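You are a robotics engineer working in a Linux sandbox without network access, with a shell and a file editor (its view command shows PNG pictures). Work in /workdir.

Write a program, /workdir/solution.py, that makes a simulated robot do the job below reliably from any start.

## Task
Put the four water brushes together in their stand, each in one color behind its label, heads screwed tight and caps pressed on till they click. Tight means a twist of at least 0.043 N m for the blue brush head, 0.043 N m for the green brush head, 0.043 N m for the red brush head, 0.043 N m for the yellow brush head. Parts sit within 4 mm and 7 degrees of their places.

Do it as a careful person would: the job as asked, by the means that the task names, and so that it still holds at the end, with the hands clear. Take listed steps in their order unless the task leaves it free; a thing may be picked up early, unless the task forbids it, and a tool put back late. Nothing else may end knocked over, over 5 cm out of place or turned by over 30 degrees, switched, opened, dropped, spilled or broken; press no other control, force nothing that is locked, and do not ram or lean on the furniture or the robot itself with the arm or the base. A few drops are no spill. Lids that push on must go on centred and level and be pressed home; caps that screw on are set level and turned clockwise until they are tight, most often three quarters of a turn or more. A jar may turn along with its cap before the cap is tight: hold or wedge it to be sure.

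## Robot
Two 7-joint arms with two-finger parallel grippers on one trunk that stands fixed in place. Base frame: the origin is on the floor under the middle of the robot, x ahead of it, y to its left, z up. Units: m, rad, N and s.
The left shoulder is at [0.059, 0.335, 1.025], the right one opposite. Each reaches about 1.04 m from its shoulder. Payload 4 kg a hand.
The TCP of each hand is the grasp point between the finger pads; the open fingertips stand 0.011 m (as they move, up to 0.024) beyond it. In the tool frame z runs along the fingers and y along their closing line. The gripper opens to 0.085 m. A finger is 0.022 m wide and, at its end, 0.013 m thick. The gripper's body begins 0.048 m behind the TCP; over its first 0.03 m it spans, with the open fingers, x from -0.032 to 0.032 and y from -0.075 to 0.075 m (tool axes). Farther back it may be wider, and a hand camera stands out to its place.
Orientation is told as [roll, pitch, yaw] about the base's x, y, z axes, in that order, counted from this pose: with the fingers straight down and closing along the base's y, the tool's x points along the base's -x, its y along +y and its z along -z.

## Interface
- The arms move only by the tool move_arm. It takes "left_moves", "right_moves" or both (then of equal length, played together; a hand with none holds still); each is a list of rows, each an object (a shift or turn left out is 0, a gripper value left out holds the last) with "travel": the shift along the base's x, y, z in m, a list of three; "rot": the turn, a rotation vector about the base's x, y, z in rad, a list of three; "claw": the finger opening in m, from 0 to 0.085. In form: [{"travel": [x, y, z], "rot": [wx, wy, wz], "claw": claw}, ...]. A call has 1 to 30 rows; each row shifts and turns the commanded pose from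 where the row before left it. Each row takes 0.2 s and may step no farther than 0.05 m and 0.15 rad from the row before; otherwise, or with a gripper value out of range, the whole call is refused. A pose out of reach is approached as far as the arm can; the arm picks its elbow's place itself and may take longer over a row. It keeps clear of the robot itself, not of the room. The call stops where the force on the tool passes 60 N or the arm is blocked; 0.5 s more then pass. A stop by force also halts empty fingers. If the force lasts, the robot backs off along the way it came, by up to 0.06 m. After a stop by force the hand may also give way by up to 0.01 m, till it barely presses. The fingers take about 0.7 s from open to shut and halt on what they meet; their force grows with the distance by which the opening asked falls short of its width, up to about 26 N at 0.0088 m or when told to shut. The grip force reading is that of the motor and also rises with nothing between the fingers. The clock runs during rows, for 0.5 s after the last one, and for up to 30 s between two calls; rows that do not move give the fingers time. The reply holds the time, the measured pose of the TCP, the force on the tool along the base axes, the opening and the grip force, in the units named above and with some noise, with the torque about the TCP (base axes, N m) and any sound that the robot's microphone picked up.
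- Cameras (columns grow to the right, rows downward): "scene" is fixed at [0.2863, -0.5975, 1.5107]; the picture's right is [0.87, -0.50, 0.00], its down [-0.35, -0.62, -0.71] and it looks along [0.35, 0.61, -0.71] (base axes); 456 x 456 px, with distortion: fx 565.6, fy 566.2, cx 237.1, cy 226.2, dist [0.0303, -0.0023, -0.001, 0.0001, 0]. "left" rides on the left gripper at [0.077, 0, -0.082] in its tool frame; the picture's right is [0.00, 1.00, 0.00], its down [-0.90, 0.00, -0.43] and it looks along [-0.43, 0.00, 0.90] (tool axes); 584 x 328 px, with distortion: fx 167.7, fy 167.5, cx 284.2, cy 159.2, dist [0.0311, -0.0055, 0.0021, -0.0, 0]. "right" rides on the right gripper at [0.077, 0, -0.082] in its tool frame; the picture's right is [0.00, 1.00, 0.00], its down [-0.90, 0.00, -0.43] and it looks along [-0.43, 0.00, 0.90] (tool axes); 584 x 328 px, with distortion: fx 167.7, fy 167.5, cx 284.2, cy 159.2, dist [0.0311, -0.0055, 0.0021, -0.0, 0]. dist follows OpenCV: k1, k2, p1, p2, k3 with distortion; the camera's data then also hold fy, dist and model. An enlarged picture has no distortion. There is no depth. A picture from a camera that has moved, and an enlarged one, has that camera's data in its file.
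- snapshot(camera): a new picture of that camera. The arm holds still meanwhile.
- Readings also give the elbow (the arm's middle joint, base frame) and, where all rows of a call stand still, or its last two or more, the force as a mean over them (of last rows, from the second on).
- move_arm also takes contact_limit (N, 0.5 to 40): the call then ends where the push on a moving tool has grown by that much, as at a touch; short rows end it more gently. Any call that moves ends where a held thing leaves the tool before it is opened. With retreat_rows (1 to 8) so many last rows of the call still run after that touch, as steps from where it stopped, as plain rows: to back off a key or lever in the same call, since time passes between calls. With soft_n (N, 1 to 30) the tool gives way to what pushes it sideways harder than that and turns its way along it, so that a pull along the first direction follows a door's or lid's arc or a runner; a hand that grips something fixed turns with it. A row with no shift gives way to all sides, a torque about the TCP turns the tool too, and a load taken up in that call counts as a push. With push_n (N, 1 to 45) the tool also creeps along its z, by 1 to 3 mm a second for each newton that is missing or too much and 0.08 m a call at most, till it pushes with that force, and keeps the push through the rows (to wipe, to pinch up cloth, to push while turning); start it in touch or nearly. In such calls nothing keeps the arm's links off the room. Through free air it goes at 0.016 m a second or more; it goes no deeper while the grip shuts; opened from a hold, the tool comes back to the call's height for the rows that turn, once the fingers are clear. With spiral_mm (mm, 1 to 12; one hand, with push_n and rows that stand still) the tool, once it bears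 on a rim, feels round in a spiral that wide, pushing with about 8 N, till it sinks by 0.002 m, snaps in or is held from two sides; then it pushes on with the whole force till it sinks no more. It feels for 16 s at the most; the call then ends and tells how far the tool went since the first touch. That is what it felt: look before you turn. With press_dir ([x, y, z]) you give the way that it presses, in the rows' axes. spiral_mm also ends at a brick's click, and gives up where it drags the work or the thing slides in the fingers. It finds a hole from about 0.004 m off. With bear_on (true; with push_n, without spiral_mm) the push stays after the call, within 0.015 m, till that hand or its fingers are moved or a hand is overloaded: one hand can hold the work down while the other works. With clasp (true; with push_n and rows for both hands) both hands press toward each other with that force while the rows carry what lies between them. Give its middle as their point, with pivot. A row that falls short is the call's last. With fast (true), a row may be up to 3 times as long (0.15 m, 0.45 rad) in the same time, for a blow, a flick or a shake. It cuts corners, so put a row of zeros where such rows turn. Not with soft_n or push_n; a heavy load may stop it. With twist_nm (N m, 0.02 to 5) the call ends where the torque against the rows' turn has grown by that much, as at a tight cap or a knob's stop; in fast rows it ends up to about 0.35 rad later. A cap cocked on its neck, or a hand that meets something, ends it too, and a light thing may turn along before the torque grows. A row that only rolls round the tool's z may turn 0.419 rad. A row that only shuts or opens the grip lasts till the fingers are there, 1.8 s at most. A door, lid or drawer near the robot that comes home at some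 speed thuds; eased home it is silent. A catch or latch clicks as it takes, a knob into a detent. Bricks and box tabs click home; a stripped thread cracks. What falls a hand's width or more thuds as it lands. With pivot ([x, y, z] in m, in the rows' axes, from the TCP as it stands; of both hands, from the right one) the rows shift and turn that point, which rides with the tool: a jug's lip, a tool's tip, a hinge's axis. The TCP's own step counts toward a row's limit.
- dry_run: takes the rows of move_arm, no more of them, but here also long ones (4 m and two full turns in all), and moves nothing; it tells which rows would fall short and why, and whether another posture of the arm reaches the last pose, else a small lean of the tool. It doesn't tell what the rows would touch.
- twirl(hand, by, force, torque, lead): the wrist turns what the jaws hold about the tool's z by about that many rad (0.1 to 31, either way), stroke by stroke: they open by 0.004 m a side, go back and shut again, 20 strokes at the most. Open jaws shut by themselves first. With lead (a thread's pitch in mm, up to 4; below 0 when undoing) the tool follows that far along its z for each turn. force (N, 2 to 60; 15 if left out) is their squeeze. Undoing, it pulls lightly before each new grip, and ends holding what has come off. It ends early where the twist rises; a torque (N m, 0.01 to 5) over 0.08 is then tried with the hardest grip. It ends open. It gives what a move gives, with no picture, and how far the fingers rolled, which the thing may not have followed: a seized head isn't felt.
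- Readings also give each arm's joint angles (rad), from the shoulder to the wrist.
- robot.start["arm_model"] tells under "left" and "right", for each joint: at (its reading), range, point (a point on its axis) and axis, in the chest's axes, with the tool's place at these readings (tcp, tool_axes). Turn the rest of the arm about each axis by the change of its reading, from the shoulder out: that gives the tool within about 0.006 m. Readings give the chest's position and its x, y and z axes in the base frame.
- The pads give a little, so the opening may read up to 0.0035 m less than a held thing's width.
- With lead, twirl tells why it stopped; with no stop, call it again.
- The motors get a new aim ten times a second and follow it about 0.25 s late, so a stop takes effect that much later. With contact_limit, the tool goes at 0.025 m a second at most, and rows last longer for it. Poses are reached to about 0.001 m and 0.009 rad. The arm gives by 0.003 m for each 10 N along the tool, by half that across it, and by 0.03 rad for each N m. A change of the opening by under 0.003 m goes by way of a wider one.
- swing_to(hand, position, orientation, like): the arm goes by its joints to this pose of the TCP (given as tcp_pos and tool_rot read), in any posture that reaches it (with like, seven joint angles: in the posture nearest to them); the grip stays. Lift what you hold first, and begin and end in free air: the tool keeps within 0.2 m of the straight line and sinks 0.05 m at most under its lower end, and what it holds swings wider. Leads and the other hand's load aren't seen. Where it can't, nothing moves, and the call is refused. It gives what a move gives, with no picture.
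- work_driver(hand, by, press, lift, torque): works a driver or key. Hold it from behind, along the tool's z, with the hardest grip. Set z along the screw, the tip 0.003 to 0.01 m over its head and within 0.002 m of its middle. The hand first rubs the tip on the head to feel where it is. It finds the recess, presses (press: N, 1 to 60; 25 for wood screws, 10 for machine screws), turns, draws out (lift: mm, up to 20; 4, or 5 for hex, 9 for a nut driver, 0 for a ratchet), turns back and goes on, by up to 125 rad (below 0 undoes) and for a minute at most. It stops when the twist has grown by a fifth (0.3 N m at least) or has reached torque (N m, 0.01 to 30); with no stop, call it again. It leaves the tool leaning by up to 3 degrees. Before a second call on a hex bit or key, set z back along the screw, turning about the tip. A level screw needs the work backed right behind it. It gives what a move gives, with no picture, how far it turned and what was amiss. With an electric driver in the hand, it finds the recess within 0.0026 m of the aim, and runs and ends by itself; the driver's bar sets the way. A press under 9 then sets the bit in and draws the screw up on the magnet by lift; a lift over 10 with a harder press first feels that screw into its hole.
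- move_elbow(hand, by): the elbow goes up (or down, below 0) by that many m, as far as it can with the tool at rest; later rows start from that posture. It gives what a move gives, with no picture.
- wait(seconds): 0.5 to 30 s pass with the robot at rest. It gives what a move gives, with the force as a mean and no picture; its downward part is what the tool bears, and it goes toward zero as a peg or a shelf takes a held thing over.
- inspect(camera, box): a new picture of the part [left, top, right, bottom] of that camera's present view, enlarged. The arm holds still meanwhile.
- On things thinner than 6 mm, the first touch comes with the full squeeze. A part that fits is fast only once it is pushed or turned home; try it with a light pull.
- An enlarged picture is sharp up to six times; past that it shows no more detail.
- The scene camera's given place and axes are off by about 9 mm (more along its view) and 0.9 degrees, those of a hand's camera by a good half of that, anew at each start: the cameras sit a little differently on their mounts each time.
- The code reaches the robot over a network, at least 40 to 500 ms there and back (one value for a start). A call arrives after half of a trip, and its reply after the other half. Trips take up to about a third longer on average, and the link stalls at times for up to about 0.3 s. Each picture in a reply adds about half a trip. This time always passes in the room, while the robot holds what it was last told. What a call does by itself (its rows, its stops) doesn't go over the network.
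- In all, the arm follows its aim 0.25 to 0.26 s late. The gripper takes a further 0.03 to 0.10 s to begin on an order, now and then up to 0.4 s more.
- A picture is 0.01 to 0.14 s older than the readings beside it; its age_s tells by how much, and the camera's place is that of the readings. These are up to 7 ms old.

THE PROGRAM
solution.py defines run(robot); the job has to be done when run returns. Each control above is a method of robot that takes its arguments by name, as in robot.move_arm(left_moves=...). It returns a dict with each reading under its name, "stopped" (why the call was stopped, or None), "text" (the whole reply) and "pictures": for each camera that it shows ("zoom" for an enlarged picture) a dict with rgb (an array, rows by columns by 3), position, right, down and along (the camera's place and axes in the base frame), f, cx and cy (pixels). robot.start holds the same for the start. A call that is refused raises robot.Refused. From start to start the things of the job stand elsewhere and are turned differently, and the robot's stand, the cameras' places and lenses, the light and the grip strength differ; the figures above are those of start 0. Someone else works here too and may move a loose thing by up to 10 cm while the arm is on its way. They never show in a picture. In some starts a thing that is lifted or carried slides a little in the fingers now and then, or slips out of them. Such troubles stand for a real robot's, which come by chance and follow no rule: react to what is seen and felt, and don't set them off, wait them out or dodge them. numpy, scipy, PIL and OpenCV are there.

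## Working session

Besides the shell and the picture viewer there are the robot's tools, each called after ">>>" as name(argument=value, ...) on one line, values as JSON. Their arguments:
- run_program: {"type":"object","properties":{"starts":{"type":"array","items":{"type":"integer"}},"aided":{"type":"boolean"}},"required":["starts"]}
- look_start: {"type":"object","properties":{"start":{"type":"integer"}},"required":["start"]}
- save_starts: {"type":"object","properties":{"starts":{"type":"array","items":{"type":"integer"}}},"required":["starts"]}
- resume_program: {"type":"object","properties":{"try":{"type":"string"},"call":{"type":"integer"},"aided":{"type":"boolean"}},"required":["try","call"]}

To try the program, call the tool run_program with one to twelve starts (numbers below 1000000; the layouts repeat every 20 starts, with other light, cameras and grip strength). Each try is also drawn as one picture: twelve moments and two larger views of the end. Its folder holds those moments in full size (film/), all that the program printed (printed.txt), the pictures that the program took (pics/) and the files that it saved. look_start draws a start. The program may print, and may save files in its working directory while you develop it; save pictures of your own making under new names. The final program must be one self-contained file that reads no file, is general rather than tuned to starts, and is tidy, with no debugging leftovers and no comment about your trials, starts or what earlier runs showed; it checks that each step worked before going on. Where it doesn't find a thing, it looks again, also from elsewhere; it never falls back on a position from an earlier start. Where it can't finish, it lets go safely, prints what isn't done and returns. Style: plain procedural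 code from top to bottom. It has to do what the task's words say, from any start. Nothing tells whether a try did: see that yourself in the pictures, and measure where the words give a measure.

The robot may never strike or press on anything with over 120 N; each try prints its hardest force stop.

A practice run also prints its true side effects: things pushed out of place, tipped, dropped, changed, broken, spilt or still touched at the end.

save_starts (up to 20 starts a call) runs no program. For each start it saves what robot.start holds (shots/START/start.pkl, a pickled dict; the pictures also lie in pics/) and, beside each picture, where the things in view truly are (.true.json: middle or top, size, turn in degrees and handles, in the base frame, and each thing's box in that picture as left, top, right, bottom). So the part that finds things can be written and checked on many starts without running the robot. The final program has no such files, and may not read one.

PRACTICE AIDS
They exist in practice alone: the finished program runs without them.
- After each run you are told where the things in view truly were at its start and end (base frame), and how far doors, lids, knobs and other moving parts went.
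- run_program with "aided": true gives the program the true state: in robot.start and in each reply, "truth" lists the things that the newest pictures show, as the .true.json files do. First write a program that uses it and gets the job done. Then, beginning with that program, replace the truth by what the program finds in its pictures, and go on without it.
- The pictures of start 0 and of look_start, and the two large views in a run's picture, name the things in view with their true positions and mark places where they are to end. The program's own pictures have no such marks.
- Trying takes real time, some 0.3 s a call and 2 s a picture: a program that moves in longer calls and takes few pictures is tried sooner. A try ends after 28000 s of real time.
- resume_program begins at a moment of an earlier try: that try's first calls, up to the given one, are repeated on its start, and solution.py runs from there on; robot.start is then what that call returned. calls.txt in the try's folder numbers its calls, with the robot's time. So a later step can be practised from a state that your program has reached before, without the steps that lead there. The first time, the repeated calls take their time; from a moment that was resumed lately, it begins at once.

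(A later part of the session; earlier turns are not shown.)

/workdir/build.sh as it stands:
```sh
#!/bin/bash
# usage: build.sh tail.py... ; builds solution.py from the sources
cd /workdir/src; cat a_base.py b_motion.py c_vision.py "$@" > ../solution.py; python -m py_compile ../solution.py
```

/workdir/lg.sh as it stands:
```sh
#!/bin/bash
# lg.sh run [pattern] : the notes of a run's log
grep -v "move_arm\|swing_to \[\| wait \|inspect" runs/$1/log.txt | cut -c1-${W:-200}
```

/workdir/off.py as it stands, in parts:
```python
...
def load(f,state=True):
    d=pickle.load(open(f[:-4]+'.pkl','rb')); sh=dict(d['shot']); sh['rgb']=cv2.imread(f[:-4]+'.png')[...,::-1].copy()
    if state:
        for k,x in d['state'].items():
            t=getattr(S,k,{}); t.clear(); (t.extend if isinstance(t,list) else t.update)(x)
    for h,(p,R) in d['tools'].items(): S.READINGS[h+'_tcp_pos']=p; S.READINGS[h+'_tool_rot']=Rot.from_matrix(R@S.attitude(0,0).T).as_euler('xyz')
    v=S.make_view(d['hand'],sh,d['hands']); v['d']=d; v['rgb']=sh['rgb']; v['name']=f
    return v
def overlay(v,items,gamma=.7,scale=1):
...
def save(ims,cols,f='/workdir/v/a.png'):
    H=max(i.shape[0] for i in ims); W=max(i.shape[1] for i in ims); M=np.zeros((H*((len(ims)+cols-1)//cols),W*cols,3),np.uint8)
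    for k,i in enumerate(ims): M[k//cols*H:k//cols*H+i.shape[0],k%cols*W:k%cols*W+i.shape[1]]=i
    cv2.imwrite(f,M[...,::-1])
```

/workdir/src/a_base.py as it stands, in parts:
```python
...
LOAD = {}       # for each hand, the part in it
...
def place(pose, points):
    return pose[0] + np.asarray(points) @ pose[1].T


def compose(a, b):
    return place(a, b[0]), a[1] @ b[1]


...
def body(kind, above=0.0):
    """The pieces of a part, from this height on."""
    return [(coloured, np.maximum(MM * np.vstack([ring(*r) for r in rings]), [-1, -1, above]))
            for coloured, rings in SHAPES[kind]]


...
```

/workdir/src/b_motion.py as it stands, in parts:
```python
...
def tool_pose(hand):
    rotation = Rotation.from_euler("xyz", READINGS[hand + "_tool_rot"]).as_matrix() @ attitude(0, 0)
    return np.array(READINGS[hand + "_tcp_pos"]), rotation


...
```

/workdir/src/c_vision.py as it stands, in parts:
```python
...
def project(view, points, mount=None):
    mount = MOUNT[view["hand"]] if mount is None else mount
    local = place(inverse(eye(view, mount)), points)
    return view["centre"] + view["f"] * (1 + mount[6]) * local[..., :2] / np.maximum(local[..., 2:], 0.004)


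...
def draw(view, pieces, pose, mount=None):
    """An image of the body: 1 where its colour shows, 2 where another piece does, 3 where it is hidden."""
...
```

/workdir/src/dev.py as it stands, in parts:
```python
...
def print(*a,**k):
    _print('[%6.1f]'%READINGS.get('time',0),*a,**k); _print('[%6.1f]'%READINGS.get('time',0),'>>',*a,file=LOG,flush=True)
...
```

```bash
cd /workdir && cat off.py; cat mock.py; ls runs runs/015* | head -80
```

```text
import sys,pickle,glob,numpy as np,cv2,os,copy
sys.path.insert(0,'/workdir')
import solution as S
from scipy.spatial.transform import Rotation as Rot
np.set_printoptions(precision=3,suppress=True,linewidth=220)
def load(f,state=True):
    d=pickle.load(open(f[:-4]+'.pkl','rb')); sh=dict(d['shot']); sh['rgb']=cv2.imread(f[:-4]+'.png')[...,::-1].copy()
    if state:
        for k,x in d['state'].items():
            t=getattr(S,k,{}); t.clear(); (t.extend if isinstance(t,list) else t.update)(x)
    for h,(p,R) in d['tools'].items(): S.READINGS[h+'_tcp_pos']=p; S.READINGS[h+'_tool_rot']=Rot.from_matrix(R@S.attitude(0,0).T).as_euler('xyz')
    v=S.make_view(d['hand'],sh,d['hands']); v['d']=d; v['rgb']=sh['rgb']; v['name']=f
    return v
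def overlay(v,items,gamma=.7,scale=1):
    im=(255*(v['rgb']/255.)**gamma).astype(np.uint8); im=cv2.resize(im,None,fx=scale,fy=scale,interpolation=cv2.INTER_CUBIC)
    for pieces,pose,col in items:
        P=[(c,S.place(pose,p)) for c,p in pieces]; px=[S.project(v,p) for _,p in P]; m=S.draw(v,pieces,pose)
        for w in (1,2):
            b,n=S.outline(m,px,w)
            for q in b@np.vstack(px):
                x,y=((q+.5)*scale-.5).round().astype(int); im[y:y+1,x:x+1]=col
    return im
def save(ims,cols,f='/workdir/v/a.png'):
    H=max(i.shape[0] for i in ims); W=max(i.shape[1] for i in ims); M=np.zeros((H*((len(ims)+cols-1)//cols),W*cols,3),np.uint8)
    for k,i in enumerate(ims): M[k//cols*H:k//cols*H+i.shape[0],k%cols*W:k%cols*W+i.shape[1]]=i
    cv2.imwrite(f,M[...,::-1])
"""usage: mock.py START [slip=P] [move=P] [slide=P] [seed=N] : runs solution.py (dev build) on a crude kinematic mock"""
import sys,os,json,glob,pickle,time,importlib.util,numpy as np,cv2,itertools
cv2.setNumThreads(1)
from scipy.spatial.transform import Rotation as Rot
start=int(sys.argv[1]); OPT=dict(slip=0,move=0,slide=0,seed=0,stand=0); OPT.update({a.split('=')[0]:float(a.split('=')[1]) for a in sys.argv[2:]})
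out=f'/workdir/runs/m{start}'; os.makedirs(out,exist_ok=True); os.chdir(out)
for f in glob.glob('v*'): os.remove(f)
os.environ['MOCK']='1'
sys.path.insert(0,'/workdir'); import solution as S
rng=np.random.default_rng(int(OPT['seed'])*100+start); UP=S.UP; MM=.001
RGB=dict(blue=(30,90,190),green=(35,140,60),red=(180,30,25),yellow=(200,170,20))
def box(lo,hi): return np.array(list(itertools.product(*zip(lo,hi))))
class Mock:
    class Refused(Exception): pass
    def __init__(m):
        m.start=pickle.load(open(f'/workdir/shots/{start%20}/start.pkl','rb')); m.t=0; T={}
        for f in glob.glob(f'/workdir/shots/{start%20}/pics/*.true.json'):
            for t in json.load(open(f))['things']: T[t['name']]=t
        st=T['water brush stand']; m.stand=(np.array([*st['centre'][:2],.8025]),S.turn(UP,st['yaw']))
        m.slots=dict(zip(S.COLOURS,S.SLOTS)); m.boards=[np.array([*T[n]['centre'][:2],.768]) for n in('brush barrel board','brush head board')]
        m.parts={}
        for k in S.KINDS:
            for i,c in enumerate(S.COLOURS):
                t=T.get(f'{c} brush {k}')
                if k=='barrel':
                    xy=t['centre'][:2] if t else m.boards[0][:2]+[(-.081,.027,-.027,.081)[i],(-.05,-.05,.06,.06)[i]]
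                    R=S.turn(S.AHEAD,90); p=np.array([*xy,.7825])-.045*R[:,2]
                    while any(np.linalg.norm(q['pose'][0]-p)<.03 for q in m.parts.values()): p=p+[.035,0,0]
                elif t and t['tilt']>45: R=S.turn(UP,t['yaw'])@S.turn(S.AHEAD,90); p=np.array([*t['centre'][:2],.768+S.WIDTH[k]/2])-S.LENGTH[k]/2*R[:,2]
                else: R=np.eye(3); p=np.array([*(t['centre'][:2] if t else m.boards[1][:2]+[.0,-.09+.06*i]),.768])
                m.parts[k,c]=dict(kind=k,colour=c,pose=(p,R),hand=None,seat=None,turns=0,home=False,moved=False)
        m.tool={h:(np.array(m.start[h+'_tcp_pos']),S.attitude(0,0)) for h in S.SIDE}; m.width=dict.fromkeys(S.SIDE,.085); m.heard=''; m.torque=0; m.warned=set(); m.standmoved=False
        m.mount={h:np.r_[rng.normal(0,.003,3),rng.normal(0,.005,3)] for h in S.SIDE}
    def note(m,*a): S.log('   !! MOCK',*a)
    def warn(m,key,*a):
        if key not in m.warned: m.warned.add(key); m.note('COLLISION',key,*a); print('COLLISION',round(m.t),key,*a)
    def socket(m,c,h): return S.place(m.stand,[m.slots[c],S.HOLE_Y,h-S.MOUTH['barrel']])
    def floor(m,p):
        l=S.place(S.inverse(m.stand),p)
        if abs(l[0])<.125 and abs(l[1])<.05: return .8025
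        return .768 if any(abs(p[0]-b[0])<.1175 and abs(p[1]-b[1])<.14 for b in m.boards) else .76
    def held(m,h): return next((q for q in m.parts.values() if q['hand']==h),None)
    def reply(m,stopped=None):
        r=dict(stopped=stopped,text=m.heard,time=m.t); m.heard=''
        for h in S.SIDE:
            p,R=m.tool[h]; q=m.held(h); tq=0
            if q and q['kind']=='head' and q['seat'] is not None: tq=max(0,q['turns']-1090)*.02
            r.update({h+'_tcp_pos':p.tolist(),h+'_tool_rot':Rot.from_matrix(R@S.attitude(0,0).T).as_euler('xyz').tolist(),h+'_width':m.width[h],h+'_wrist_force':[0,0,0],h+'_mean force':[0,0,0],h+'_wrist_torque':[0,0,round(tq+rng.normal(0,.02),2)],h+'_joint angles':np.radians(S.joint_angles(h,S.posture(h,m.tool[h]))).tolist()})
        r['truth']=[dict(name=f"{q['colour']} brush {q['kind']}",centre=S.place(q['pose'],S.LENGTH[q['kind']]/2*UP).round(4).tolist(),foot_top_z=0,tilt=round(S.arccos(q['pose'][1][2,2])),yaw=0) for q in m.parts.values()]+[dict(name='water brush stand',centre=m.stand[0].round(4).tolist(),yaw=round(S.azimuth(m.stand[1][:,0]),2))]
        return r
    def drop(m,q,spread):
        k=q['kind']; q['hand']=None
        for _ in range(100):
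            c=S.place(q['pose'],S.LENGTH[k]/2*UP)+[*rng.normal(0,spread+_*.001,2),0]; R=S.turn(UP,rng.uniform(0,360))@S.turn(S.AHEAD,90)
            fl={m.floor(c+s*.55*S.LENGTH[k]*R[:,2]) for s in(-1,0,1)}
            c[2]=max(fl)+(.0065 if k=='barrel' else S.WIDTH[k]/2); pose=(c-S.LENGTH[k]/2*R[:,2],R); B=S.part_balls(k,pose)
            O=np.vstack([S.part_balls(o['kind'],o['pose']) for o in m.parts.values() if o is not q])
            if len(fl)==1 and max(fl)<.8 and np.linalg.norm(B[:,None,:3]-O[:,:3],axis=2).min()>.018: break
        q['pose']=pose; m.note('dropped',k,q['colour'],c.round(3)); print('  dropped',round(m.t),k,q['colour'],c.round(3))
    def goto(m,h,pose,force=0):
        """one small step; returns a stop reason"""
        q=m.held(h); stop=None; j=S.posture(h,pose)
        if m.t>10 and not((j>S.JOINT_LOW-8)&(j<S.JOINT_HIGH+8)).all(): m.warn((h,'reach',int(m.t//20)),j.round())
        if q:
            new=S.compose(pose,q['grip']); k=q['kind']; c=q['colour']; lv=S.KINDS.index(k)
            if q['seat'] is None:
                mo=m.socket(c,S.MOUTH[k]); off=np.linalg.norm((new[0]-mo)[:2]); ready=lv==0 or m.parts[S.KINDS[lv-1],c]['seat'] is not None
                if ready and off<.006 and new[0][2]<mo[2] and new[1][2,2]>.9:
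                    if off<(.003 if force==8 else .001): q['seat']=0; m.note('entered',k,c,'off',round(off*1e3,2),'lean',round(S.arccos(new[1][2,2]),1))
                    else: pose=S.shifted(pose,(mo[2]-new[0][2])*UP); stop='touch'; m.note('on rim',k,c,round(off*1e3,2))
                else:
                    low=S.place(new,S.body(k)[0][1]); gap=low[:,2].min()-m.floor(low[low[:,2].argmin()])
                    if gap<-.0005: pose=S.shifted(pose,-(gap+.0004)*UP); stop='touch'
            if q['seat'] is not None:
                if k=='head': q['turns']=max(0,q['turns']-np.degrees(S.rotvec(pose[1]@m.tool[h][1].T)[2]))
                if k=='cap' and force>=4 and not q['home'] and new[0][2]<m.socket(c,S.SEAT[k]+.003)[2]: q['home']=True; m.heard='heard: snap'
                low=m.socket(c,{'barrel':0,'head':S.SEAT[k]+.0056*max(0,1-q['turns']/1090),'cap':S.SEAT[k]+.0025*(not q['home'])}[k])[2]
                if new[0][2]<low: pose=S.shifted(pose,(low-new[0][2])*UP); stop='touch'
                if new[0][2]>m.socket(c,S.MOUTH[k])[2] and q['turns']<20: q['seat']=None
                if k=='head' and q['turns']>1093: stop='twist'
            q['pose']=S.compose(pose,q['grip'])
            if q['seat'] is not None: q['pose']=(np.array([*m.socket(c,0)[:2],q['pose'][0][2]]),m.stand[1])
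            elif q['pose'][0][2]>.8:
                d=np.linalg.norm(pose[0]-m.tool[h][0])
                if rng.random()<OPT['slip']*d/.4: m.drop(q,.03); m.width[h]=0.; stop='lost'
                elif rng.random()<OPT['slide']*d/.4:
                    piv=.015*UP; R=S.turn(S.ACROSS,rng.normal(0,5)); q['grip']=(piv+R@(q['grip'][0]-piv)+[rng.normal(0,.002),0,rng.normal(0,.002)],R@q['grip'][1]); m.note('slid'); print('  slid',round(m.t))
        m.tool[h]=pose; boxes=S.hand_boxes(m.width[h])
        for o in m.parts.values():
            if o is q: continue
            d=np.linalg.norm(o['pose'][0]-pose[0])
            if d<.12 and o['seat'] is None and not o['hand'] and not o['moved'] and not q:
                o['moved']=True
                if rng.random()<OPT['move']:
                    for _ in range(50):
                        new=S.shifted(o['pose'],rng.uniform(.02,.1)*S.direction(rng.uniform(0,360))); B=S.part_balls(o['kind'],new)
                        O=np.vstack([S.part_balls(x['kind'],x['pose']) for x in m.parts.values() if x is not o])
                        if all(m.floor(b)==.768 for b in B[:,:3]) and np.linalg.norm(B[:,None,:3]-O[:,:3],axis=2).min()>.03:
                            o['pose']=S.shifted(new,-.008*UP*(o['kind']=='barrel' and new[0][2]>.78)); m.note('moved',o['kind'],o['colour']); print('  moved',round(m.t),o['kind'],o['colour']); break
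            if d<.3:
                B=S.part_balls(o['kind'],o['pose']); room=S.clearance(pose,boxes,B)
                if room<-.003: m.warn((h,o['kind'],o['colour']),round(room*1e3,1)); stop=stop or 'hit'
                if q and q['seat'] is None and (o['colour']!=q['colour'] or o['seat'] is None):
                    A=S.part_balls(q['kind'],q['pose'])
                    if (np.linalg.norm(A[:,None,:3]-B[:,:3],axis=2)-A[:,None,3]-B[:,3]).min()<-.003: m.warn((q['kind'],q['colour'],o['kind'],o['colour']))
        if S.clearance(pose,boxes,S.hand_balls(m.tool[S.OTHER[h]]))<0: m.warn(('hands',int(m.t//20)))
        pts=S.place(pose,np.vstack([box(*b) for b in boxes]))
        for p in pts[pts[:,2]<.8025]:
            if p[2]<m.floor(p)-.001: m.warn((h,'floor',int(m.t//20)),p.round(3)); stop=stop or 'hit'
        if OPT['stand'] and not m.standmoved and m.t>OPT['stand'] and not any(x['hand'] and x['seat'] is not None for x in m.parts.values()) and all(np.linalg.norm(t[0]-m.stand[0])>.15 for t in m.tool.values()):
            m.standmoved=True; d=np.array([-.07,.01,0]); m.stand=S.shifted(m.stand,d); print('  stand moved',round(m.t))
            for o in m.parts.values():
                if o['seat'] is not None: o['pose']=S.shifted(o['pose'],d)
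        return stop
    def claw(m,h,w):
        q=m.held(h); m.t+=.7; T=m.tool[h]
        if q and w>m.width[h]:
            q['hand']=None
            if q['seat'] is None:
                low=S.place(q['pose'],S.body(q['kind'])[0][1]); gap=low[:,2].min()-m.floor(q['pose'][0])
                if gap>.012: m.drop(q,.01)
            elif q['kind']=='barrel': q['pose']=(m.socket(q['colour'],0),m.stand[1]); q['home']=True
        elif not q and w<.01:
            for o in m.parts.values():
                L=S.compose(S.inverse(T),o['pose']); pts=S.place(L,np.outer(np.linspace(.001,{'barrel':.08,'head':.022,'cap':.041}[o['kind']],40),UP))
                ins=(abs(pts[:,0])<.011)&(abs(pts[:,1])<m.width[h]/2)&(pts[:,2]>-.014)&(pts[:,2]<.0235)
                if ins.sum()>2 and abs(L[1][1,2])<.6:
                    c=pts[ins].mean(0); ax=L[1][:,2]; R=Rot.align_vectors([S.unit(ax*[1,0,1])],[ax])[0].as_matrix()
                    o['grip']=(c*[1,0,1]+R@(L[0]-c),R@L[1]); o['hand']=h; o['moved']=True; w=S.WIDTH[o['kind']]; m.note('gripped',o['kind'],o['colour'],(c*1e3).round(1)); break
        elif q: w=m.width[h]
        m.width[h]=w
    def move_arm(m,left_moves=None,right_moves=None,pivot=None,fast=False,contact_limit=None,push_n=None,press_dir=None,twist_nm=None,spiral_mm=None,**kw):
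        h='left' if left_moves else 'right'; rows=left_moves or right_moves; stop=None
        if not 1<=len(rows)<=30: raise m.Refused('rows')
        piv=None if pivot is None else np.array(pivot)@m.tool[h][1]
        for r in rows:
            tr=np.array(r.get('travel',[0,0,0.]),float); ro=np.array(r.get('rot',[0,0,0.]),float)
            if np.linalg.norm(tr)>(.15 if fast else .05) or np.linalg.norm(ro)>(.45 if fast else .15): raise m.Refused('row too long')
            if 'claw' in r: m.claw(h,r['claw'])
            if push_n: tr=tr+np.array(press_dir)*(.0032 if not spiral_mm else .01)
            n=int(max(np.linalg.norm(tr)/(.002 if contact_limit or push_n else .01),np.linalg.norm(ro)/(.03 if twist_nm else .2)))+1
            m.t+=max(.2,np.linalg.norm(tr)/.025*bool(contact_limit))
            for _ in range(n):
                p,R=m.tool[h]; R2=Rot.from_rotvec(ro/n).as_matrix()@R; p2=p+tr/n+(0 if piv is None else R@piv-R2@piv)
                s=m.goto(h,(p2,R2),push_n or 0)
                if s=='lost' or s=='twist' and twist_nm or s in('touch','hit') and contact_limit: stop=s; break
            if stop: break
        m.t+=.7; return m.reply(stop)
    def swing_to(m,hand,position,orientation,like):
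        a=S.posture(hand,m.tool[hand]); goal=(np.array(position),Rot.from_euler('xyz',orientation).as_matrix()@S.attitude(0,0)); b=S.posture(hand,goal); stop=None
        for j in np.linspace(a,b,int(abs(b-a).max()/3)+2)[1:]:
            if m.goto(hand,S.pose_at(hand,j))=='lost': stop='lost'; break
        m.t+=1.1+.05*abs(b-a).max(); return m.reply(stop)
    def wait(m,seconds): m.t+=seconds+.2; return m.reply()
    def inspect(m,camera,box):
        lens=m.start['pictures'][camera]; z=584/(box[2]-box[0]); told=S.compose(m.tool[camera],(S.CAMERA_PLACE,S.CAMERA_AXES)); mt=m.mount[camera]
        true=S.compose(told,(mt[:3],Rot.from_rotvec(mt[3:]).as_matrix())); f=lens['f']*z; c=(np.array([lens['cx'],lens['cy']])-box[:2])*z
        im=np.full((328*2,584*2,3),(120,118,105),np.uint8); inv=S.inverse(true)
        def poly(P,col):
            L=S.place(inv,P)
            if L[:,2].max()<.012: return
            if L[:,2].min()<.01:
                A,B=L[L[:,2]>=.01],L[L[:,2]<.01]; L=np.vstack([A]+[a+(b-a)*(a[2]-.01)/(a[2]-b[2]) for a in A[::max(1,len(A)//8)] for b in B[::max(1,len(B)//8)]])
            px=2*(c+f*L[:,:2]/L[:,2:])+.5
            cv2.fillConvexPoly(im,np.round(cv2.convexHull(np.clip(px,-30000,30000).astype(np.float32))*16).astype(np.int32),col,shift=4)
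        for b in m.boards: poly(b+globals()['box']((-.1175,-.14,-.008),(.1175,.14,0)),(105,107,108))
        bx=globals()['box']; poly(S.place(m.stand,bx((-.125,-.05,-.042),(.125,.05,0))),(80,52,35)); poly(S.place(m.stand,bx((-.12,-.046,0),(.12,-.017,0))),(160,160,150))
        for col,s in m.slots.items():
            poly(S.place(m.stand,S.ring(0,*S.LABEL)+[s,S.LABEL_Y,0]),RGB[col]); poly(S.place(m.stand,S.ring(0,.0095,.007,.003)+[s,S.HOLE_Y,0]),(15,10,8))
        L=[]
        for q in m.parts.values():
            above=max(0,.8025-q['pose'][0][2])*(q['seat'] is not None); lv=S.KINDS.index(q['kind'])
            covered=lv<2 and m.parts[S.KINDS[lv+1],q['colour']]['seat'] is not None
            for k,(cl,P) in enumerate(S.body(q['kind'],above)):
                if not(covered and k==1): L.append((S.place(q['pose'],P),tuple(int(x*(1,.85,.95)[lv]) for x in RGB[q['colour']]) if cl else (170,170,165)))
        for h in S.SIDE:
            for b in S.hand_boxes(m.width[h])[:7 if h==camera else None]: L.append((S.place(m.tool[h],bx(*(b+[[.0005]*3,[-.0005]*3]))),(35,35,35)))
        for P,col in sorted(L,key=lambda x:-np.linalg.norm(x[0].mean(0)-true[0])): poly(P,col)
        im=cv2.GaussianBlur(cv2.resize(im,(584,328),interpolation=cv2.INTER_AREA),(0,0),.6); im=np.clip(im+rng.normal(0,1.5,im.shape),0,255).astype(np.uint8)
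        m.t+=.3; return dict(stopped=None,text='',pictures=dict(zoom=dict(rgb=im,position=told[0],right=told[1][:,0],down=told[1][:,1],along=told[1][:,2],f=f,cx=c[0],cy=c[1])))
m=Mock(); t0=time.time()
try: S.run(m)
finally:
    ok=sum(q['seat'] is not None and (q['home'] or q['turns']>1092) for q in m.parts.values())
    print('MOCK',start,'home',ok,'sim %.0f s'%m.t,'cpu %.0f s'%(time.time()-t0),'calls',S.DEV['calls'],'pics',S.DEV['n'])
runs:
002_start1
003_start4
004_start4
005_start4
006_start4
007_start4
008_start4
009_start4
010_start4
011_start4
012_start4
012_start5
012_start7
013_start4
014_start4
014_start5
015_start0
015_start1
015_start11
015_start4
015_start5
015_start7
m0
m1
m11
m18
m4
m5
m7

runs/015_start0:
calls.txt
film
film.png
log.txt
pics
printed.txt
solution.py
v001_find_stand_left.pkl
v001_find_stand_left.png
v002_calibration_views_left.pkl
v002_calibration_views_left.png
v003_calibration_views_left.pkl
v003_calibration_views_left.png
v004_calibration_views_left.pkl
v004_calibration_views_left.png
v005_calibration_views_left.pkl
v005_calibration_views_left.png
v006_calibration_views_left.pkl
v006_calibration_views_left.png
v007_survey_left.pkl
v007_survey_left.png
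v008_calibration_views_right.pkl
v008_calibration_views_right.png
v009_calibration_views_right.pkl
v009_calibration_views_right.png
v010_calibration_views_right.pkl
v010_calibration_views_right.png
v011_calibration_views_right.pkl
v011_calibration_views_right.png
v012_calibration_views_right.pkl
v012_calibration_views_right.png
v013_survey_right.pkl
v013_survey_right.png
v014_check_stack_left.pkl
v014_check_stack_left.png
v015_find_part_left.pkl
v015_find_part_left.png
v016_fetch_left.pkl
v016_fetch_left.png
v017_aim_right.pkl
v017_aim_right.png
v018_check_home_right.pkl
v018_check_home_right.png
v019_check_stack_left.pkl
v019_check_stack_left.png
v020_find_part_left.pkl
v020_find_part_left.png
v021_survey_left.pkl
```

```bash
cd /workdir && for s in 4 0 11 1 5 7; do echo "== $s"; cat runs/015_start$s/printed.txt | cut -c1-200; done; W=220 ./lg.sh 015_start4 | tail -45
```

```text
== 4
[ 392.6] yellow barrel: it does not go home
[1240.1] red cap: it is not to be made out between the fingers
[1264.2] red cap: it is not to be made out between the fingers
[1286.4] red cap: it is not to be made out between the fingers
[1286.4] ABORT too many setbacks
== 0
[1140.2] yellow cap: the left hand finds no way out
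[1146.6] yellow cap: the left hand finds no way out
[1152.3] yellow cap: the left hand finds no way out
[1152.3] ABORT too many setbacks
== 11
[ 131.9] blue barrel: it left the fingers
[ 133.1] blue barrel: stopped (left hand): the held thing left the tool; the commanded pose is now the measured one
[ 183.0] blue barrel: the left hand finds no way to the stand
[ 183.0] ABORT too many setbacks
== 1
[ 246.1] green barrel: it does not look home
[ 338.3] red barrel: it does not look home
[ 499.8] blue head: it is not to be seen
[ 542.6] blue head: stopped (right hand): the arm was blocked (forearm on something outside); the commanded pose is now the measured one
[1415.7] The left hand stays where it is: the left hand finds no way out
[1421.6] All four brushes are together.
== 5
[ 183.0] blue barrel: it does not look home
[ 214.7] blue barrel: it does not look home
[ 404.3] red barrel: it does not look home
[1722.9] All four brushes are together.
== 7
[ 456.6] yellow barrel: it does not go home
[1426.8] All four brushes are together.
[1180.4]    # fit_stand (0.6s) (True, [0.88, 0.76], [567.8, 11.8, 802.1], -86.13, [0.567, 0.012, 0.781], -86.0)
[1180.4]    # measure_grip cap green shift [-2.2, 0.1, 1.3] turn -3.4 score 0.48 bottom [570.9, 40.4, 919.9] true ([0.572, 0.042, 0.942], [0.921, 0.963], 0, -80.0)
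[1180.4]    # locate (0.6s) ('head', 'green', 2, 'rel', [0.1, 0.2, 0.6], 'lean', [-0.1, -0.0], 'score 0.55')
[1190.3]    # aim (1.9s) ('mouth', [572.8, 42.0, 908.1], 'bottom-mouth', [-0.2, -0.4, 1.5], 'yaws', 214, 214)
[1192.7]    # enter (0.0s) [-0.0, 0.3, -26.8]
[1194.8]    # press (0.0s) [0.6, 0.6, -0.6]
[1198.8]    VIEW v065_check_home_left skew [0.3, -0.5, -0.5]
[1198.8]    # fit_stand (0.3s) (True, [0.83], [566.8, 12.1, 802.1], -86.74, [0.567, 0.012, 0.781], -86.0)
[1198.8]    # locate (0.4s) ('cap', 'green', 1, 'rel', [2.1, 1.6, -1.7], 'lean', [0.7, -1.2], 'score 0.61')
[1198.8] === OK cap green ([0.573, 0.042, 0.897], [0.876, 0.918], 0, -80.0)
[1198.8] === MOUNT cap red 0
[1208.0]    VIEW v066_check_stack_right skew [0.3, -0.1, 0.1]
[1208.0]    # fit_stand (0.3s) (True, [0.91], [567.6, 11.7, 802.1], -86.0, [0.567, 0.012, 0.781], -86.0)
[1208.0]    # locate (0.2s) ('cap', 'red', 1, 'rel', [2.2, -2.0, 0.6], 'lean', [-0.8, -1.1], 'score 0.01')
[1208.0]    # locate (0.2s) ('head', 'red', 1, 'rel', [0.3, -0.2, 0.8], 'lean', [-0.1, -0.1], 'score 0.65')
[1214.1]    VIEW v067_find_part_right skew [0.5, 0.4, 0.3]
[1214.1]    # spot_parts (0.8s) 
        cap red mid [617.4, -330.5, 788.6] axis [0.0, 0.0, 1.0] floor 8.0 score 0.93 true ([0.617, -0.33, 0.789], [0.768, 0.81], 0, -90.0)
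[1214.1]    # choose_grip (1.3s) ('right', [617.4, -330.5, 808.1], -70, 'tilt', 0, 'peg', 0.0, 'room', 89.8)
[1221.0]    VIEW v068_fetch_right skew [0.7, 0.4, 0.5]
[1221.0]    # still_there (0.0s) (True, 'share 0.95', 'agree 0.91', 'fit 0.91', [0.1, -0.1, 0.0], 'angle 26')
[1240.1]    VIEW v069_aim_left skew [0.5, -0.4, -0.6]
[1240.1]    # fit_stand (0.5s) (True, [0.9, 0.68], [567.5, 11.8, 802.1], -86.08, [0.567, 0.012, 0.781], -86.0)
[1240.1]    # measure_grip cap red shift [0.0, 0.0, 0.0] turn 0.0 score 0.15 bottom [576.9, -17.9, 920.3] true ([0.577, -0.018, 0.941], [0.92, 0.962], 0, -165.0)
[1240.1] >> red cap: it is not to be made out between the fingers
[1240.1] === MOUNT cap red 1
[1251.0]    VIEW v070_check_stack_right skew [0.3, 0.3, -0.0]
[1251.0]    # fit_stand (0.5s) (True, [0.92], [567.4, 11.9, 802.1], -86.01, [0.567, 0.012, 0.781], -86.0)
[1251.0]    # locate (0.4s) ('cap', 'red', 1, 'rel', [-0.1, -0.7, -1.1], 'lean', [-0.3, -0.0], 'score 0.01')
[1251.0]    # locate (0.4s) ('head', 'red', 1, 'rel', [-1.5, 2.3, -2.2], 'lean', [1.5, 0.7], 'score 0.67')
[1264.2]    VIEW v071_aim_left skew [0.5, -0.4, -0.6]
[1264.2]    # fit_stand (0.6s) (True, [0.91, 0.72], [567.4, 12.1, 802.1], -86.08, [0.567, 0.012, 0.781], -86.0)
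[1264.2]    # measure_grip cap red shift [0.0, 0.0, 0.0] turn 0.0 score 0.13 bottom [576.5, -18.0, 921.8] true ([0.577, -0.018, 0.943], [0.922, 0.964], 0, -165.0)
[1264.2] >> red cap: it is not to be made out between the fingers
[1264.2] === MOUNT cap red 2
[1274.6]    VIEW v072_check_stack_right skew [0.3, 0.1, 0.2]
[1274.6]    # fit_stand (0.3s) (True, [0.92], [567.8, 12.0, 802.1], -86.0, [0.567, 0.012, 0.781], -86.0)
[1274.6]    # locate (0.3s) ('cap', 'red', 1, 'rel', [7.0, 1.2, 17.7], 'lean', [0.8, -2.9], 'score 0.02')
[1274.6]    # locate (0.2s) ('head', 'red', 1, 'rel', [-0.1, 0.5, -0.1], 'lean', [0.4, -0.2], 'score 0.68')
[1286.4]    VIEW v073_aim_left skew [0.5, -0.4, -0.6]
[1286.4]    # fit_stand (0.5s) (True, [0.9, 0.7], [567.8, 12.2, 802.1], -86.04, [0.567, 0.012, 0.781], -86.0)
[1286.4]    # measure_grip cap red shift [0.0, 0.0, 0.0] turn 0.0 score 0.13 bottom [576.3, -18.2, 921.3] true ([0.577, -0.018, 0.942], [0.921, 0.963], 0, -165.0)
[1286.4] >> red cap: it is not to be made out between the fingers
[1286.4] >> ABORT too many setbacks
[1286.4] cpu 86.532598274
```

```bash
cd /workdir && ./build.sh d_task.py && cat > e.py <<'E'
from off import *
ims=[]
for f in ['runs/015_start4/v069_aim_left.png','runs/015_start4/v064_aim_left.png']:
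    v=load(f); part=S.LOAD['right']; pose=S.compose(S.tool_pose('right'),part['grip'])
    ims.append(overlay(v,[(S.body('cap'),pose,(255,255,0))],scale=2))
    m=S.draw(v,S.body('cap'),pose)
    ims.append(cv2.resize(np.dstack([v['paint'][part['colour']]*255,(m==1)*120,(m==3)*120]).astype(np.uint8),None,fx=2,fy=2))
save([i[:,300:900] for i in ims],2)
E
python e.py
```

```text
(no output)
```

View /workdir/v/a.png

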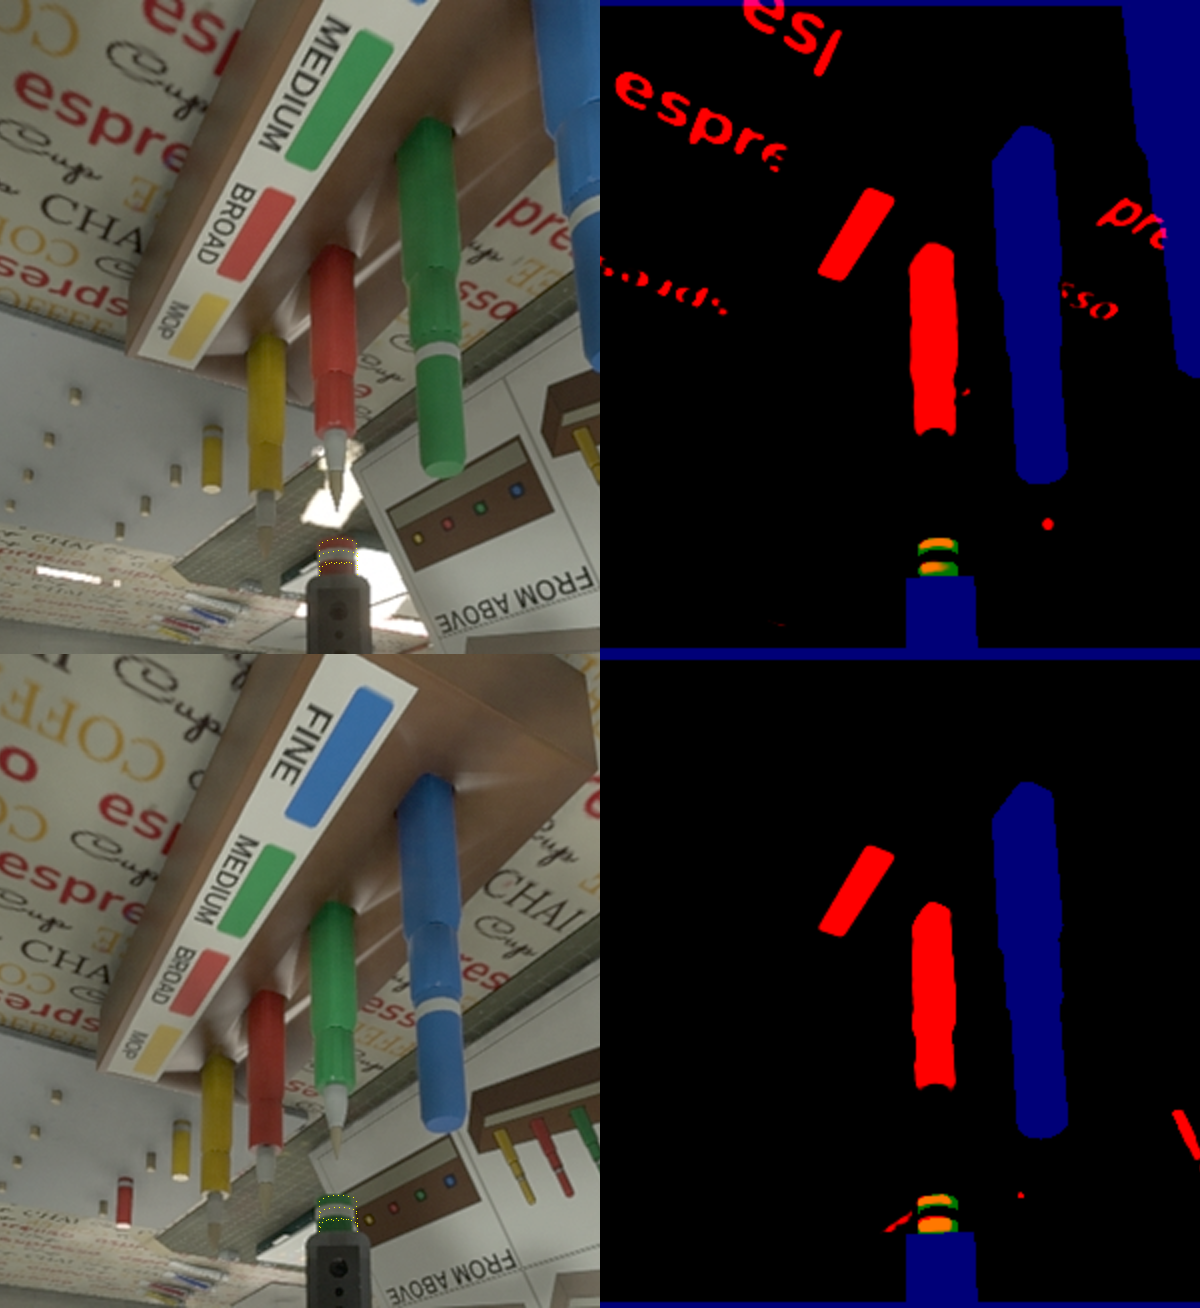

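```bash
cd /workdir && cat > e.py <<'E'
from off import *
ims=[]
for f in ['runs/015_start4/v069_aim_left.png','runs/015_start4/v064_aim_left.png']:
    v=load(f); part=S.LOAD['right']; pose=S.compose(S.tool_pose('right'),part['grip'])
    p=S.project(v,S.place(pose,.0125*S.UP)); x,y=p.round().astype(int)
    print(v['rgb'][y,x-14:x+15].T); hsv=cv2.cvtColor(v['smooth'],cv2.COLOR_RGB2HSV); print(hsv[y,x-14:x+15].T.round(2))
    ims.append(cv2.resize((255*(v['rgb'][y-30:y+25,x-40:x+40]/255.)**.7).astype(np.uint8),None,fx=8,fy=8,interpolation=cv2.INTER_NEAREST))
save(ims,2)
E
python e.py; grep -h "measure_grip" runs/015_start*/log.txt | cut -c1-190
```

```text
[[ 80  39  33  34  35  37  37  38  37  38  36  36  37  38  38  39  40  41  46  50  53  56  61  64  68  69  76 127 175]
 [ 80  39  32  33  33  35  35  36  35  36  34  33  34  35  35  36  38  39  43  48  51  54  59  62  65  66  74 125 173]
 [ 70  30  24  26  27  28  28  29  28  30  28  27  28  29  29  29  30  31  35  39  43  45  50  52  56  58  67 118 169]]
[[ 60.67  59.49  56.27  51.62  46.72  44.15  42.9   43.2   43.49  42.26  40.34  38.96  39.25  39.52  40.28  41.94  43.71  43.77  43.15  43.99  44.8   46.1   47.35  47.48  46.08  44.89  45.14  44.86  40.7 ]
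 [  0.12   0.15   0.19   0.2    0.23   0.25   0.26   0.25   0.25   0.24   0.25   0.26   0.26   0.25   0.25   0.25   0.25   0.24   0.23   0.22   0.21   0.2    0.19   0.17   0.15   0.13   0.09   0.06   0.03]
 [ 91.08  61.69  46.89  41.05  37.99  37.13  37.56  38.03  38.09  37.73  36.82  36.52  37.08  38.03  38.7   39.43  40.53  42.63  46.45  50.4   53.62  56.78  60.67  66.3   73.57  82.76 103.6  139.94 185.81]]
[[118  76  41  28  32  34  35  34  34  31  28  28  27  29  28  29  30  29  32  32  34  35  36  37  40  43  46  42  32]
 [120  76  42  31  35  36  37  36  36  32  30  30  30  31  30  30  31  30  33  33  36  37  37  37  40  42  44  39  27]
 [109  67  34  23  28  30  30  30  30  27  25  25  25  26  25  25  25  24  28  28  31  32  33  34  36  38  40  33  20]]
[[ 67.53  66.74  71.82  80.5   85.89  87.07  86.5   86.2   84.72  82.37  85.49  90.65  92.81  89.7   85.45  80.49  77.31  77.24  79.42  82.16  85.27  84.67  77.07  64.64  54.6   46.63  40.51  37.28  33.88]
 [  0.09   0.11   0.14   0.19   0.21   0.2    0.2    0.19   0.18   0.18   0.18   0.18   0.18   0.18   0.18   0.19   0.19   0.19   0.17   0.16   0.15   0.14   0.12   0.1    0.1    0.13   0.17   0.24   0.36]
 [117.39  87.26  61.39  42.91  36.07  35.67  35.97  35.79  34.85  32.74  31.04  30.71  31.08  31.32  31.16  31.02  31.17  31.64  33.11  34.39  35.6   36.86  37.8   38.58  39.8   41.36  41.85  39.23  34.55]]
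[ 163.1]    # measure_grip barrel yellow shift [0.3, 0.3, -1.3] turn -0.1 score 0.87 bottom [593.5, 143.8, 816.6] true ([0.594, 0.144, 0.861], [0.816, 0.906], 0, 108.0)
[ 242.0]    # measure_grip barrel red shift [-0.0, -0.2, -0.1] turn -0.2 score 0.88 bottom [612.6, 87.6, 816.3] true ([0.613, 0.088, 0.861], [0.816, 0.906], 0, 106.0)
[ 322.3]    # measure_grip barrel green shift [0.3, 0.3, -1.1] turn 0.2 score 0.82 bottom [629.3, 30.7, 816.8] true ([0.63, 0.031, 0.861], [0.816, 0.906], 0, 106.0)
[ 407.7]    # measure_grip barrel blue shift [0.1, 0.3, -0.2] turn -0.2 score 0.93 bottom [643.2, -28.4, 815.5] true ([0.644, -0.028, 0.86], [0.815, 0.905], 0, 106.0)
[ 500.0]    # measure_grip head yellow shift [-0.2, 0.1, 1.5] turn -0.2 score 0.73 bottom [594.8, 144.9, 874.4] true ([0.595, 0.145, 0.901], [0.874, 0.927], 0, -91.0)
[ 682.3]    # measure_grip head red shift [0.5, 0.2, 0.6] turn 4.2 score 0.67 bottom [609.7, 87.8, 875.1] true ([0.61, 0.087, 0.903], [0.875, 0.93], 0, -16.0)
[ 844.7]    # measure_grip head green shift [-0.4, 0.1, 0.1] turn 1.7 score 0.73 bottom [625.2, 28.1, 875.6] true ([0.625, 0.028, 0.902], [0.876, 0.927], 0, -45.0)
[1020.6]    # measure_grip head blue shift [0.4, 0.0, -0.2] turn 3.3 score 0.67 bottom [639.2, -29.3, 875.9] true ([0.639, -0.03, 0.9], [0.876, 0.924], 1, 164.0)
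[ 177.0]    # measure_grip barrel blue shift [0.8, 0.2, -1.0] turn 0.3 score 0.88 bottom [637.9, 28.0, 816.0] true ([0.638, 0.028, 0.86], [0.815, 0.905], 0, 86.0)
[ 233.2]    # measure_grip barrel green shift [-0.1, -0.2, -0.9] turn -0.1 score 0.78 bottom [633.8, -31.4, 818.1] true ([0.634, -0.032, 0.863], [0.818, 0.908], 0, 82.0)
[ 321.8]    # measure_grip barrel red shift [-1.4, 0.0, -0.8] turn -1.0 score 0.87 bottom [627.1, -92.9, 815.8] true ([0.628, -0.093, 0.86], [0.815, 0.905], 0, 89.0)
[ 415.4]    # measure_grip barrel yellow shift [0.5, -0.0, -1.4] turn -0.6 score 0.94 bottom [625.2, -150.2, 816.7] true ([0.626, -0.15, 0.86], [0.815, 0.905], 0, 86.0)
[ 608.4]    # measure_grip head blue shift [-0.5, -0.1, -1.5] turn -1.2 score 0.76 bottom [639.3, 27.6, 876.9] true ([0.639, 0.028, 0.9], [0.876, 0.924], 0, 125.0)
[ 767.3]    # measure_grip head green shift [0.5, 0.0, -0.5] turn 1.4 score 0.74 bottom [633.6, -31.2, 875.7] true ([0.633, -0.031, 0.901], [0.875, 0.927], 2, 156.0)
[ 910.7]    # measure_grip head red shift [-1.4, 0.0, -0.6] turn -0.4 score 0.71 bottom [630.2, -93.0, 876.8] true ([0.63, -0.092, 0.904], [0.877, 0.931], 0, 66.0)
[1060.6]    # measure_grip head yellow shift [-0.7, 0.1, -0.3] turn -1.3 score 0.80 bottom [624.8, -152.3, 876.2] true ([0.625, -0.152, 0.903], [0.876, 0.929], 0, 154.0)
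[1184.5]    # measure_grip cap blue shift [0.1, -0.1, 0.1] turn 0.3 score 0.65 bottom [639.2, 27.1, 921.5] true ([0.639, 0.028, 0.943], [0.921, 0.964], 1, 46.0)
[1252.2]    # measure_grip cap green shift [-0.1, 0.1, -0.0] turn -0.1 score 0.45 bottom [635.0, -32.4, 922.0] true ([0.635, -0.032, 0.943], [0.922, 0.964], 0, 85.0)
[1305.0]    # measure_grip cap red shift [-0.5, 0.1, 0.1] turn -0.5 score 0.60 bottom [629.0, -92.6, 922.5] true ([0.629, -0.092, 0.944], [0.923, 0.965], 0, -165.0)
[1365.3]    # measure_grip cap yellow shift [0.0, 0.1, 0.1] turn 0.5 score 0.53 bottom [624.6, -152.6, 921.2] true ([0.625, -0.152, 0.943], [0.922, 0.964], 0, 65.0)
[ 177.2]    # measure_grip barrel blue shift [0.7, 0.2, -0.2] turn -0.1 score 0.90 bottom [567.9, 100.2, 816.4] true ([0.568, 0.1, 0.861], [0.816, 0.906], 0, 93.0)
[ 245.7]    # measure_grip barrel green shift [-0.3, 0.2, 0.4] turn -0.0 score 0.83 bottom [572.9, 41.6, 815.9] true ([0.573, 0.042, 0.86], [0.815, 0.905], 0, 94.0)
[ 316.4]    # measure_grip barrel red shift [0.6, 0.2, -0.2] turn -0.2 score 0.86 bottom [577.0, -16.8, 815.1] true ([0.577, -0.017, 0.86], [0.815, 0.905], 0, 93.0)
[ 376.5]    # measure_grip barrel yellow shift [-0.0, -0.1, -1.1] turn 0.1 score 0.96 bottom [581.5, -78.3, 816.3] true ([0.582, -0.078, 0.86], [0.815, 0.905], 0, 93.0)
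[ 495.5]    # measure_grip head blue shift [0.7, -0.0, -0.9] turn -1.1 score 0.57 bottom [567.1, 102.8, 877.6] true ([0.567, 0.102, 0.902], [0.877, 0.926], 2, 83.0)
[ 659.0]    # measure_grip head green shift [0.5, -0.1, -0.2] turn -1.0 score 0.73 bottom [571.7, 42.0, 876.0] true ([0.572, 0.042, 0.902], [0.876, 0.927], 0, 124.0)
[ 811.1]    # measure_grip head red shift [0.4, -0.1, -0.2] turn -1.2 score 0.71 bottom [575.8, -16.8, 875.9] true ([0.576, -0.017, 0.903], [0.876, 0.93], 0, 44.0)
[ 977.4]    # measure_grip head yellow shift [1.6, -0.0, 1.2] turn -0.9 score 0.53 bottom [579.1, -75.4, 875.6] true ([0.579, -0.077, 0.902], [0.875, 0.928], 0, -144.0)
[1128.1]    # measure_grip cap blue shift [0.0, 0.1, -0.6] turn -0.3 score 0.63 bottom [568.6, 101.1, 922.6] true ([0.569, 0.102, 0.944], [0.923, 0.965], 0, -142.0)
[1180.4]    # measure_grip cap green shift [-2.2, 0.1, 1.3] turn -3.4 score 0.48 bottom [570.9, 40.4, 919.9] true ([0.572, 0.042, 0.942], [0.921, 0.963], 0, -80.0)
[1240.1]    # measure_grip cap red shift [0.0, 0.0, 0.0] turn 0.0 score 0.15 bottom [576.9, -17.9, 920.3] true ([0.577, -0.018, 0.941], [0.92, 0.962], 0, -165.0)
[1264.2]    # measure_grip cap red shift [0.0, 0.0, 0.0] turn 0.0 score 0.13 bottom [576.5, -18.0, 921.8] true ([0.577, -0.018, 0.943], [0.922, 0.964], 0, -165.0)
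[1286.4]    # measure_grip cap red shift [0.0, 0.0, 0.0] turn 0.0 score 0.13 bottom [576.3, -18.2, 921.3] true ([0.577, -0.018, 0.942], [0.921, 0.963], 0, -165.0)
[ 163.9]    # measure_grip barrel blue shift [-0.2, 0.2, -0.3] turn 0.4 score 0.89 bottom [680.5, 84.6, 816.4] true ([0.681, 0.084, 0.861], [0.816, 0.906], 0, 101.0)
[ 310.6]    # measure_grip barrel green shift [-0.2, 0.0, -0.8] turn -0.1 score 0.85 bottom [692.8, 24.8, 816.9] true ([0.693, 0.025, 0.861], [0.816, 0.906], 0, 101.0)
[ 381.8]    # measure_grip barrel red shift [0.4, -0.2, -0.3] turn 0.3 score 0.86 bottom [705.1, -33.4, 815.5] true ([0.705, -0.034, 0.86], [0.815, 0.905], 0, 102.0)
[ 503.5]    # measure_grip barrel yellow shift [0.4, 0.0, -0.0] turn -0.5 score 0.92 bottom [716.5, -92.8, 816.4] true ([0.717, -0.093, 0.861], [0.816, 0.906], 0, 101.0)
[ 595.6]    # measure_grip head blue shift [0.9, 0.2, -0.7] turn -0.2 score 0.81 bottom [680.7, 84.0, 876.3] true ([0.681, 0.084, 0.9], [0.876, 0.924], 0, -128.0)
[ 799.8]    # measure_grip head green shift [0.4, 0.1, 0.2] turn 2.0 score 0.66 bottom [692.8, 25.7, 874.6] true ([0.692, 0.026, 0.9], [0.875, 0.926], 1, 37.0)
[1000.8]    # measure_grip head red shift [-0.6, 0.0, -1.4] turn -1.1 score 0.69 bottom [703.5, -33.6, 876.4] true ([0.703, -0.033, 0.903], [0.876, 0.931], 0, -72.0)
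[1232.2]    # measure_grip head yellow shift [-0.7, 0.0, 0.1] turn -1.1 score 0.72 bottom [715.6, -93.8, 875.3] true ([0.716, -0.093, 0.902], [0.875, 0.928], 1, 131.0)
[1432.8]    # measure_grip cap blue shift [0.6, -0.1, -0.8] turn -0.3 score 0.64 bottom [680.3, 84.3, 922.5] true ([0.68, 0.085, 0.944], [0.923, 0.965], 0, 5.0)
[1515.6]    # measure_grip cap green shift [1.4, -0.1, -0.1] turn -0.0 score 0.68 bottom [690.8, 25.5, 921.0] true ([0.691, 0.025, 0.942], [0.921, 0.964], 0, -129.0)
[1595.9]    # measure_grip cap red shift [1.8, -0.1, 0.3] turn -0.7 score 0.55 bottom [703.9, -34.7, 921.3] true ([0.704, -0.034, 0.943], [0.922, 0.964], 0, -8.0)
[1656.9]    # measure_grip cap yellow shift [0.5, -0.1, 0.1] turn 0.2 score 0.52 bottom [715.2, -92.7, 922.4] true ([0.715, -0.092, 0.944], [0.923, 0.965], 1, -70.0)
[ 201.4]    # measure_grip barrel blue shift [0.7, 0.1, -0.0] turn 0.5 score 0.91 bottom [477.3, 50.2, 815.9] true ([0.477, 0.05, 0.861], [0.816, 0.906], 0, 86.0)
[ 267.0]    # measure_grip barrel green shift [-0.5, 0.1, -0.7] turn 0.2 score 0.87 bottom [474.5, -9.0, 817.8] true ([0.475, -0.009, 0.862], [0.817, 0.907], 0, 86.0)
[ 376.9]    # measure_grip barrel red shift [0.1, -0.2, -0.4] turn -0.3 score 0.89 bottom [470.8, -69.2, 816.4] true ([0.471, -0.07, 0.861], [0.816, 0.906], 1, 86.0)
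[ 444.5]    # measure_grip barrel yellow shift [0.8, -0.2, -0.6] turn 0.0 score 0.95 bottom [466.5, -128.8, 817.4] true ([0.467, -0.129, 0.861], [0.816, 0.906], 0, 86.0)
[ 553.6]    # measure_grip head blue shift [-0.8, -0.1, -1.2] turn -0.7 score 0.59 bottom [479.3, 50.2, 877.2] true ([0.479, 0.05, 0.901], [0.877, 0.926], 0, 54.0)
[ 718.8]    # measure_grip head green shift [-1.1, -0.2, 0.4] turn -0.4 score 0.80 bottom [475.1, -10.9, 875.2] true ([0.475, -0.01, 0.902], [0.876, 0.927], 1, 163.0)
[ 856.3]    # measure_grip head red shift [-0.2, -0.3, 0.9] turn -2.0 score 0.77 bottom [470.1, -70.1, 874.6] true ([0.47, -0.069, 0.902], [0.875, 0.929], 0, 177.0)
[1030.1]    # measure_grip head yellow shift [-0.3, 0.1, -1.3] turn 0.7 score 0.68 bottom [467.1, -130.1, 877.4] true ([0.467, -0.13, 0.905], [0.878, 0.932], 1, 139.0)
[1196.1]    # measure_grip cap blue shift [-0.4, 0.1, 0.1] turn -0.0 score 0.53 bottom [478.4, 50.2, 921.7] true ([0.479, 0.05, 0.943], [0.922, 0.964], 0, 93.0)
[1255.7]    # measure_grip cap green shift [-0.1, 0.1, 0.6] turn -1.4 score 0.42 bottom [474.2, -9.8, 921.0] true ([0.475, -0.009, 0.943], [0.922, 0.964], 1, -136.0)
[1312.5]    # measure_grip cap red shift [-0.2, 0.1, 1.1] turn -1.1 score 0.52 bottom [470.2, -69.4, 920.4] true ([0.471, -0.069, 0.942], [0.921, 0.963], 0, -175.0)
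[1367.8]    # measure_grip cap yellow shift [-0.7, 0.1, 0.3] turn -1.7 score 0.40 bottom [466.1, -130.8, 921.8] true ([0.466, -0.13, 0.944], [0.923, 0.965], 0, 52.0)
```

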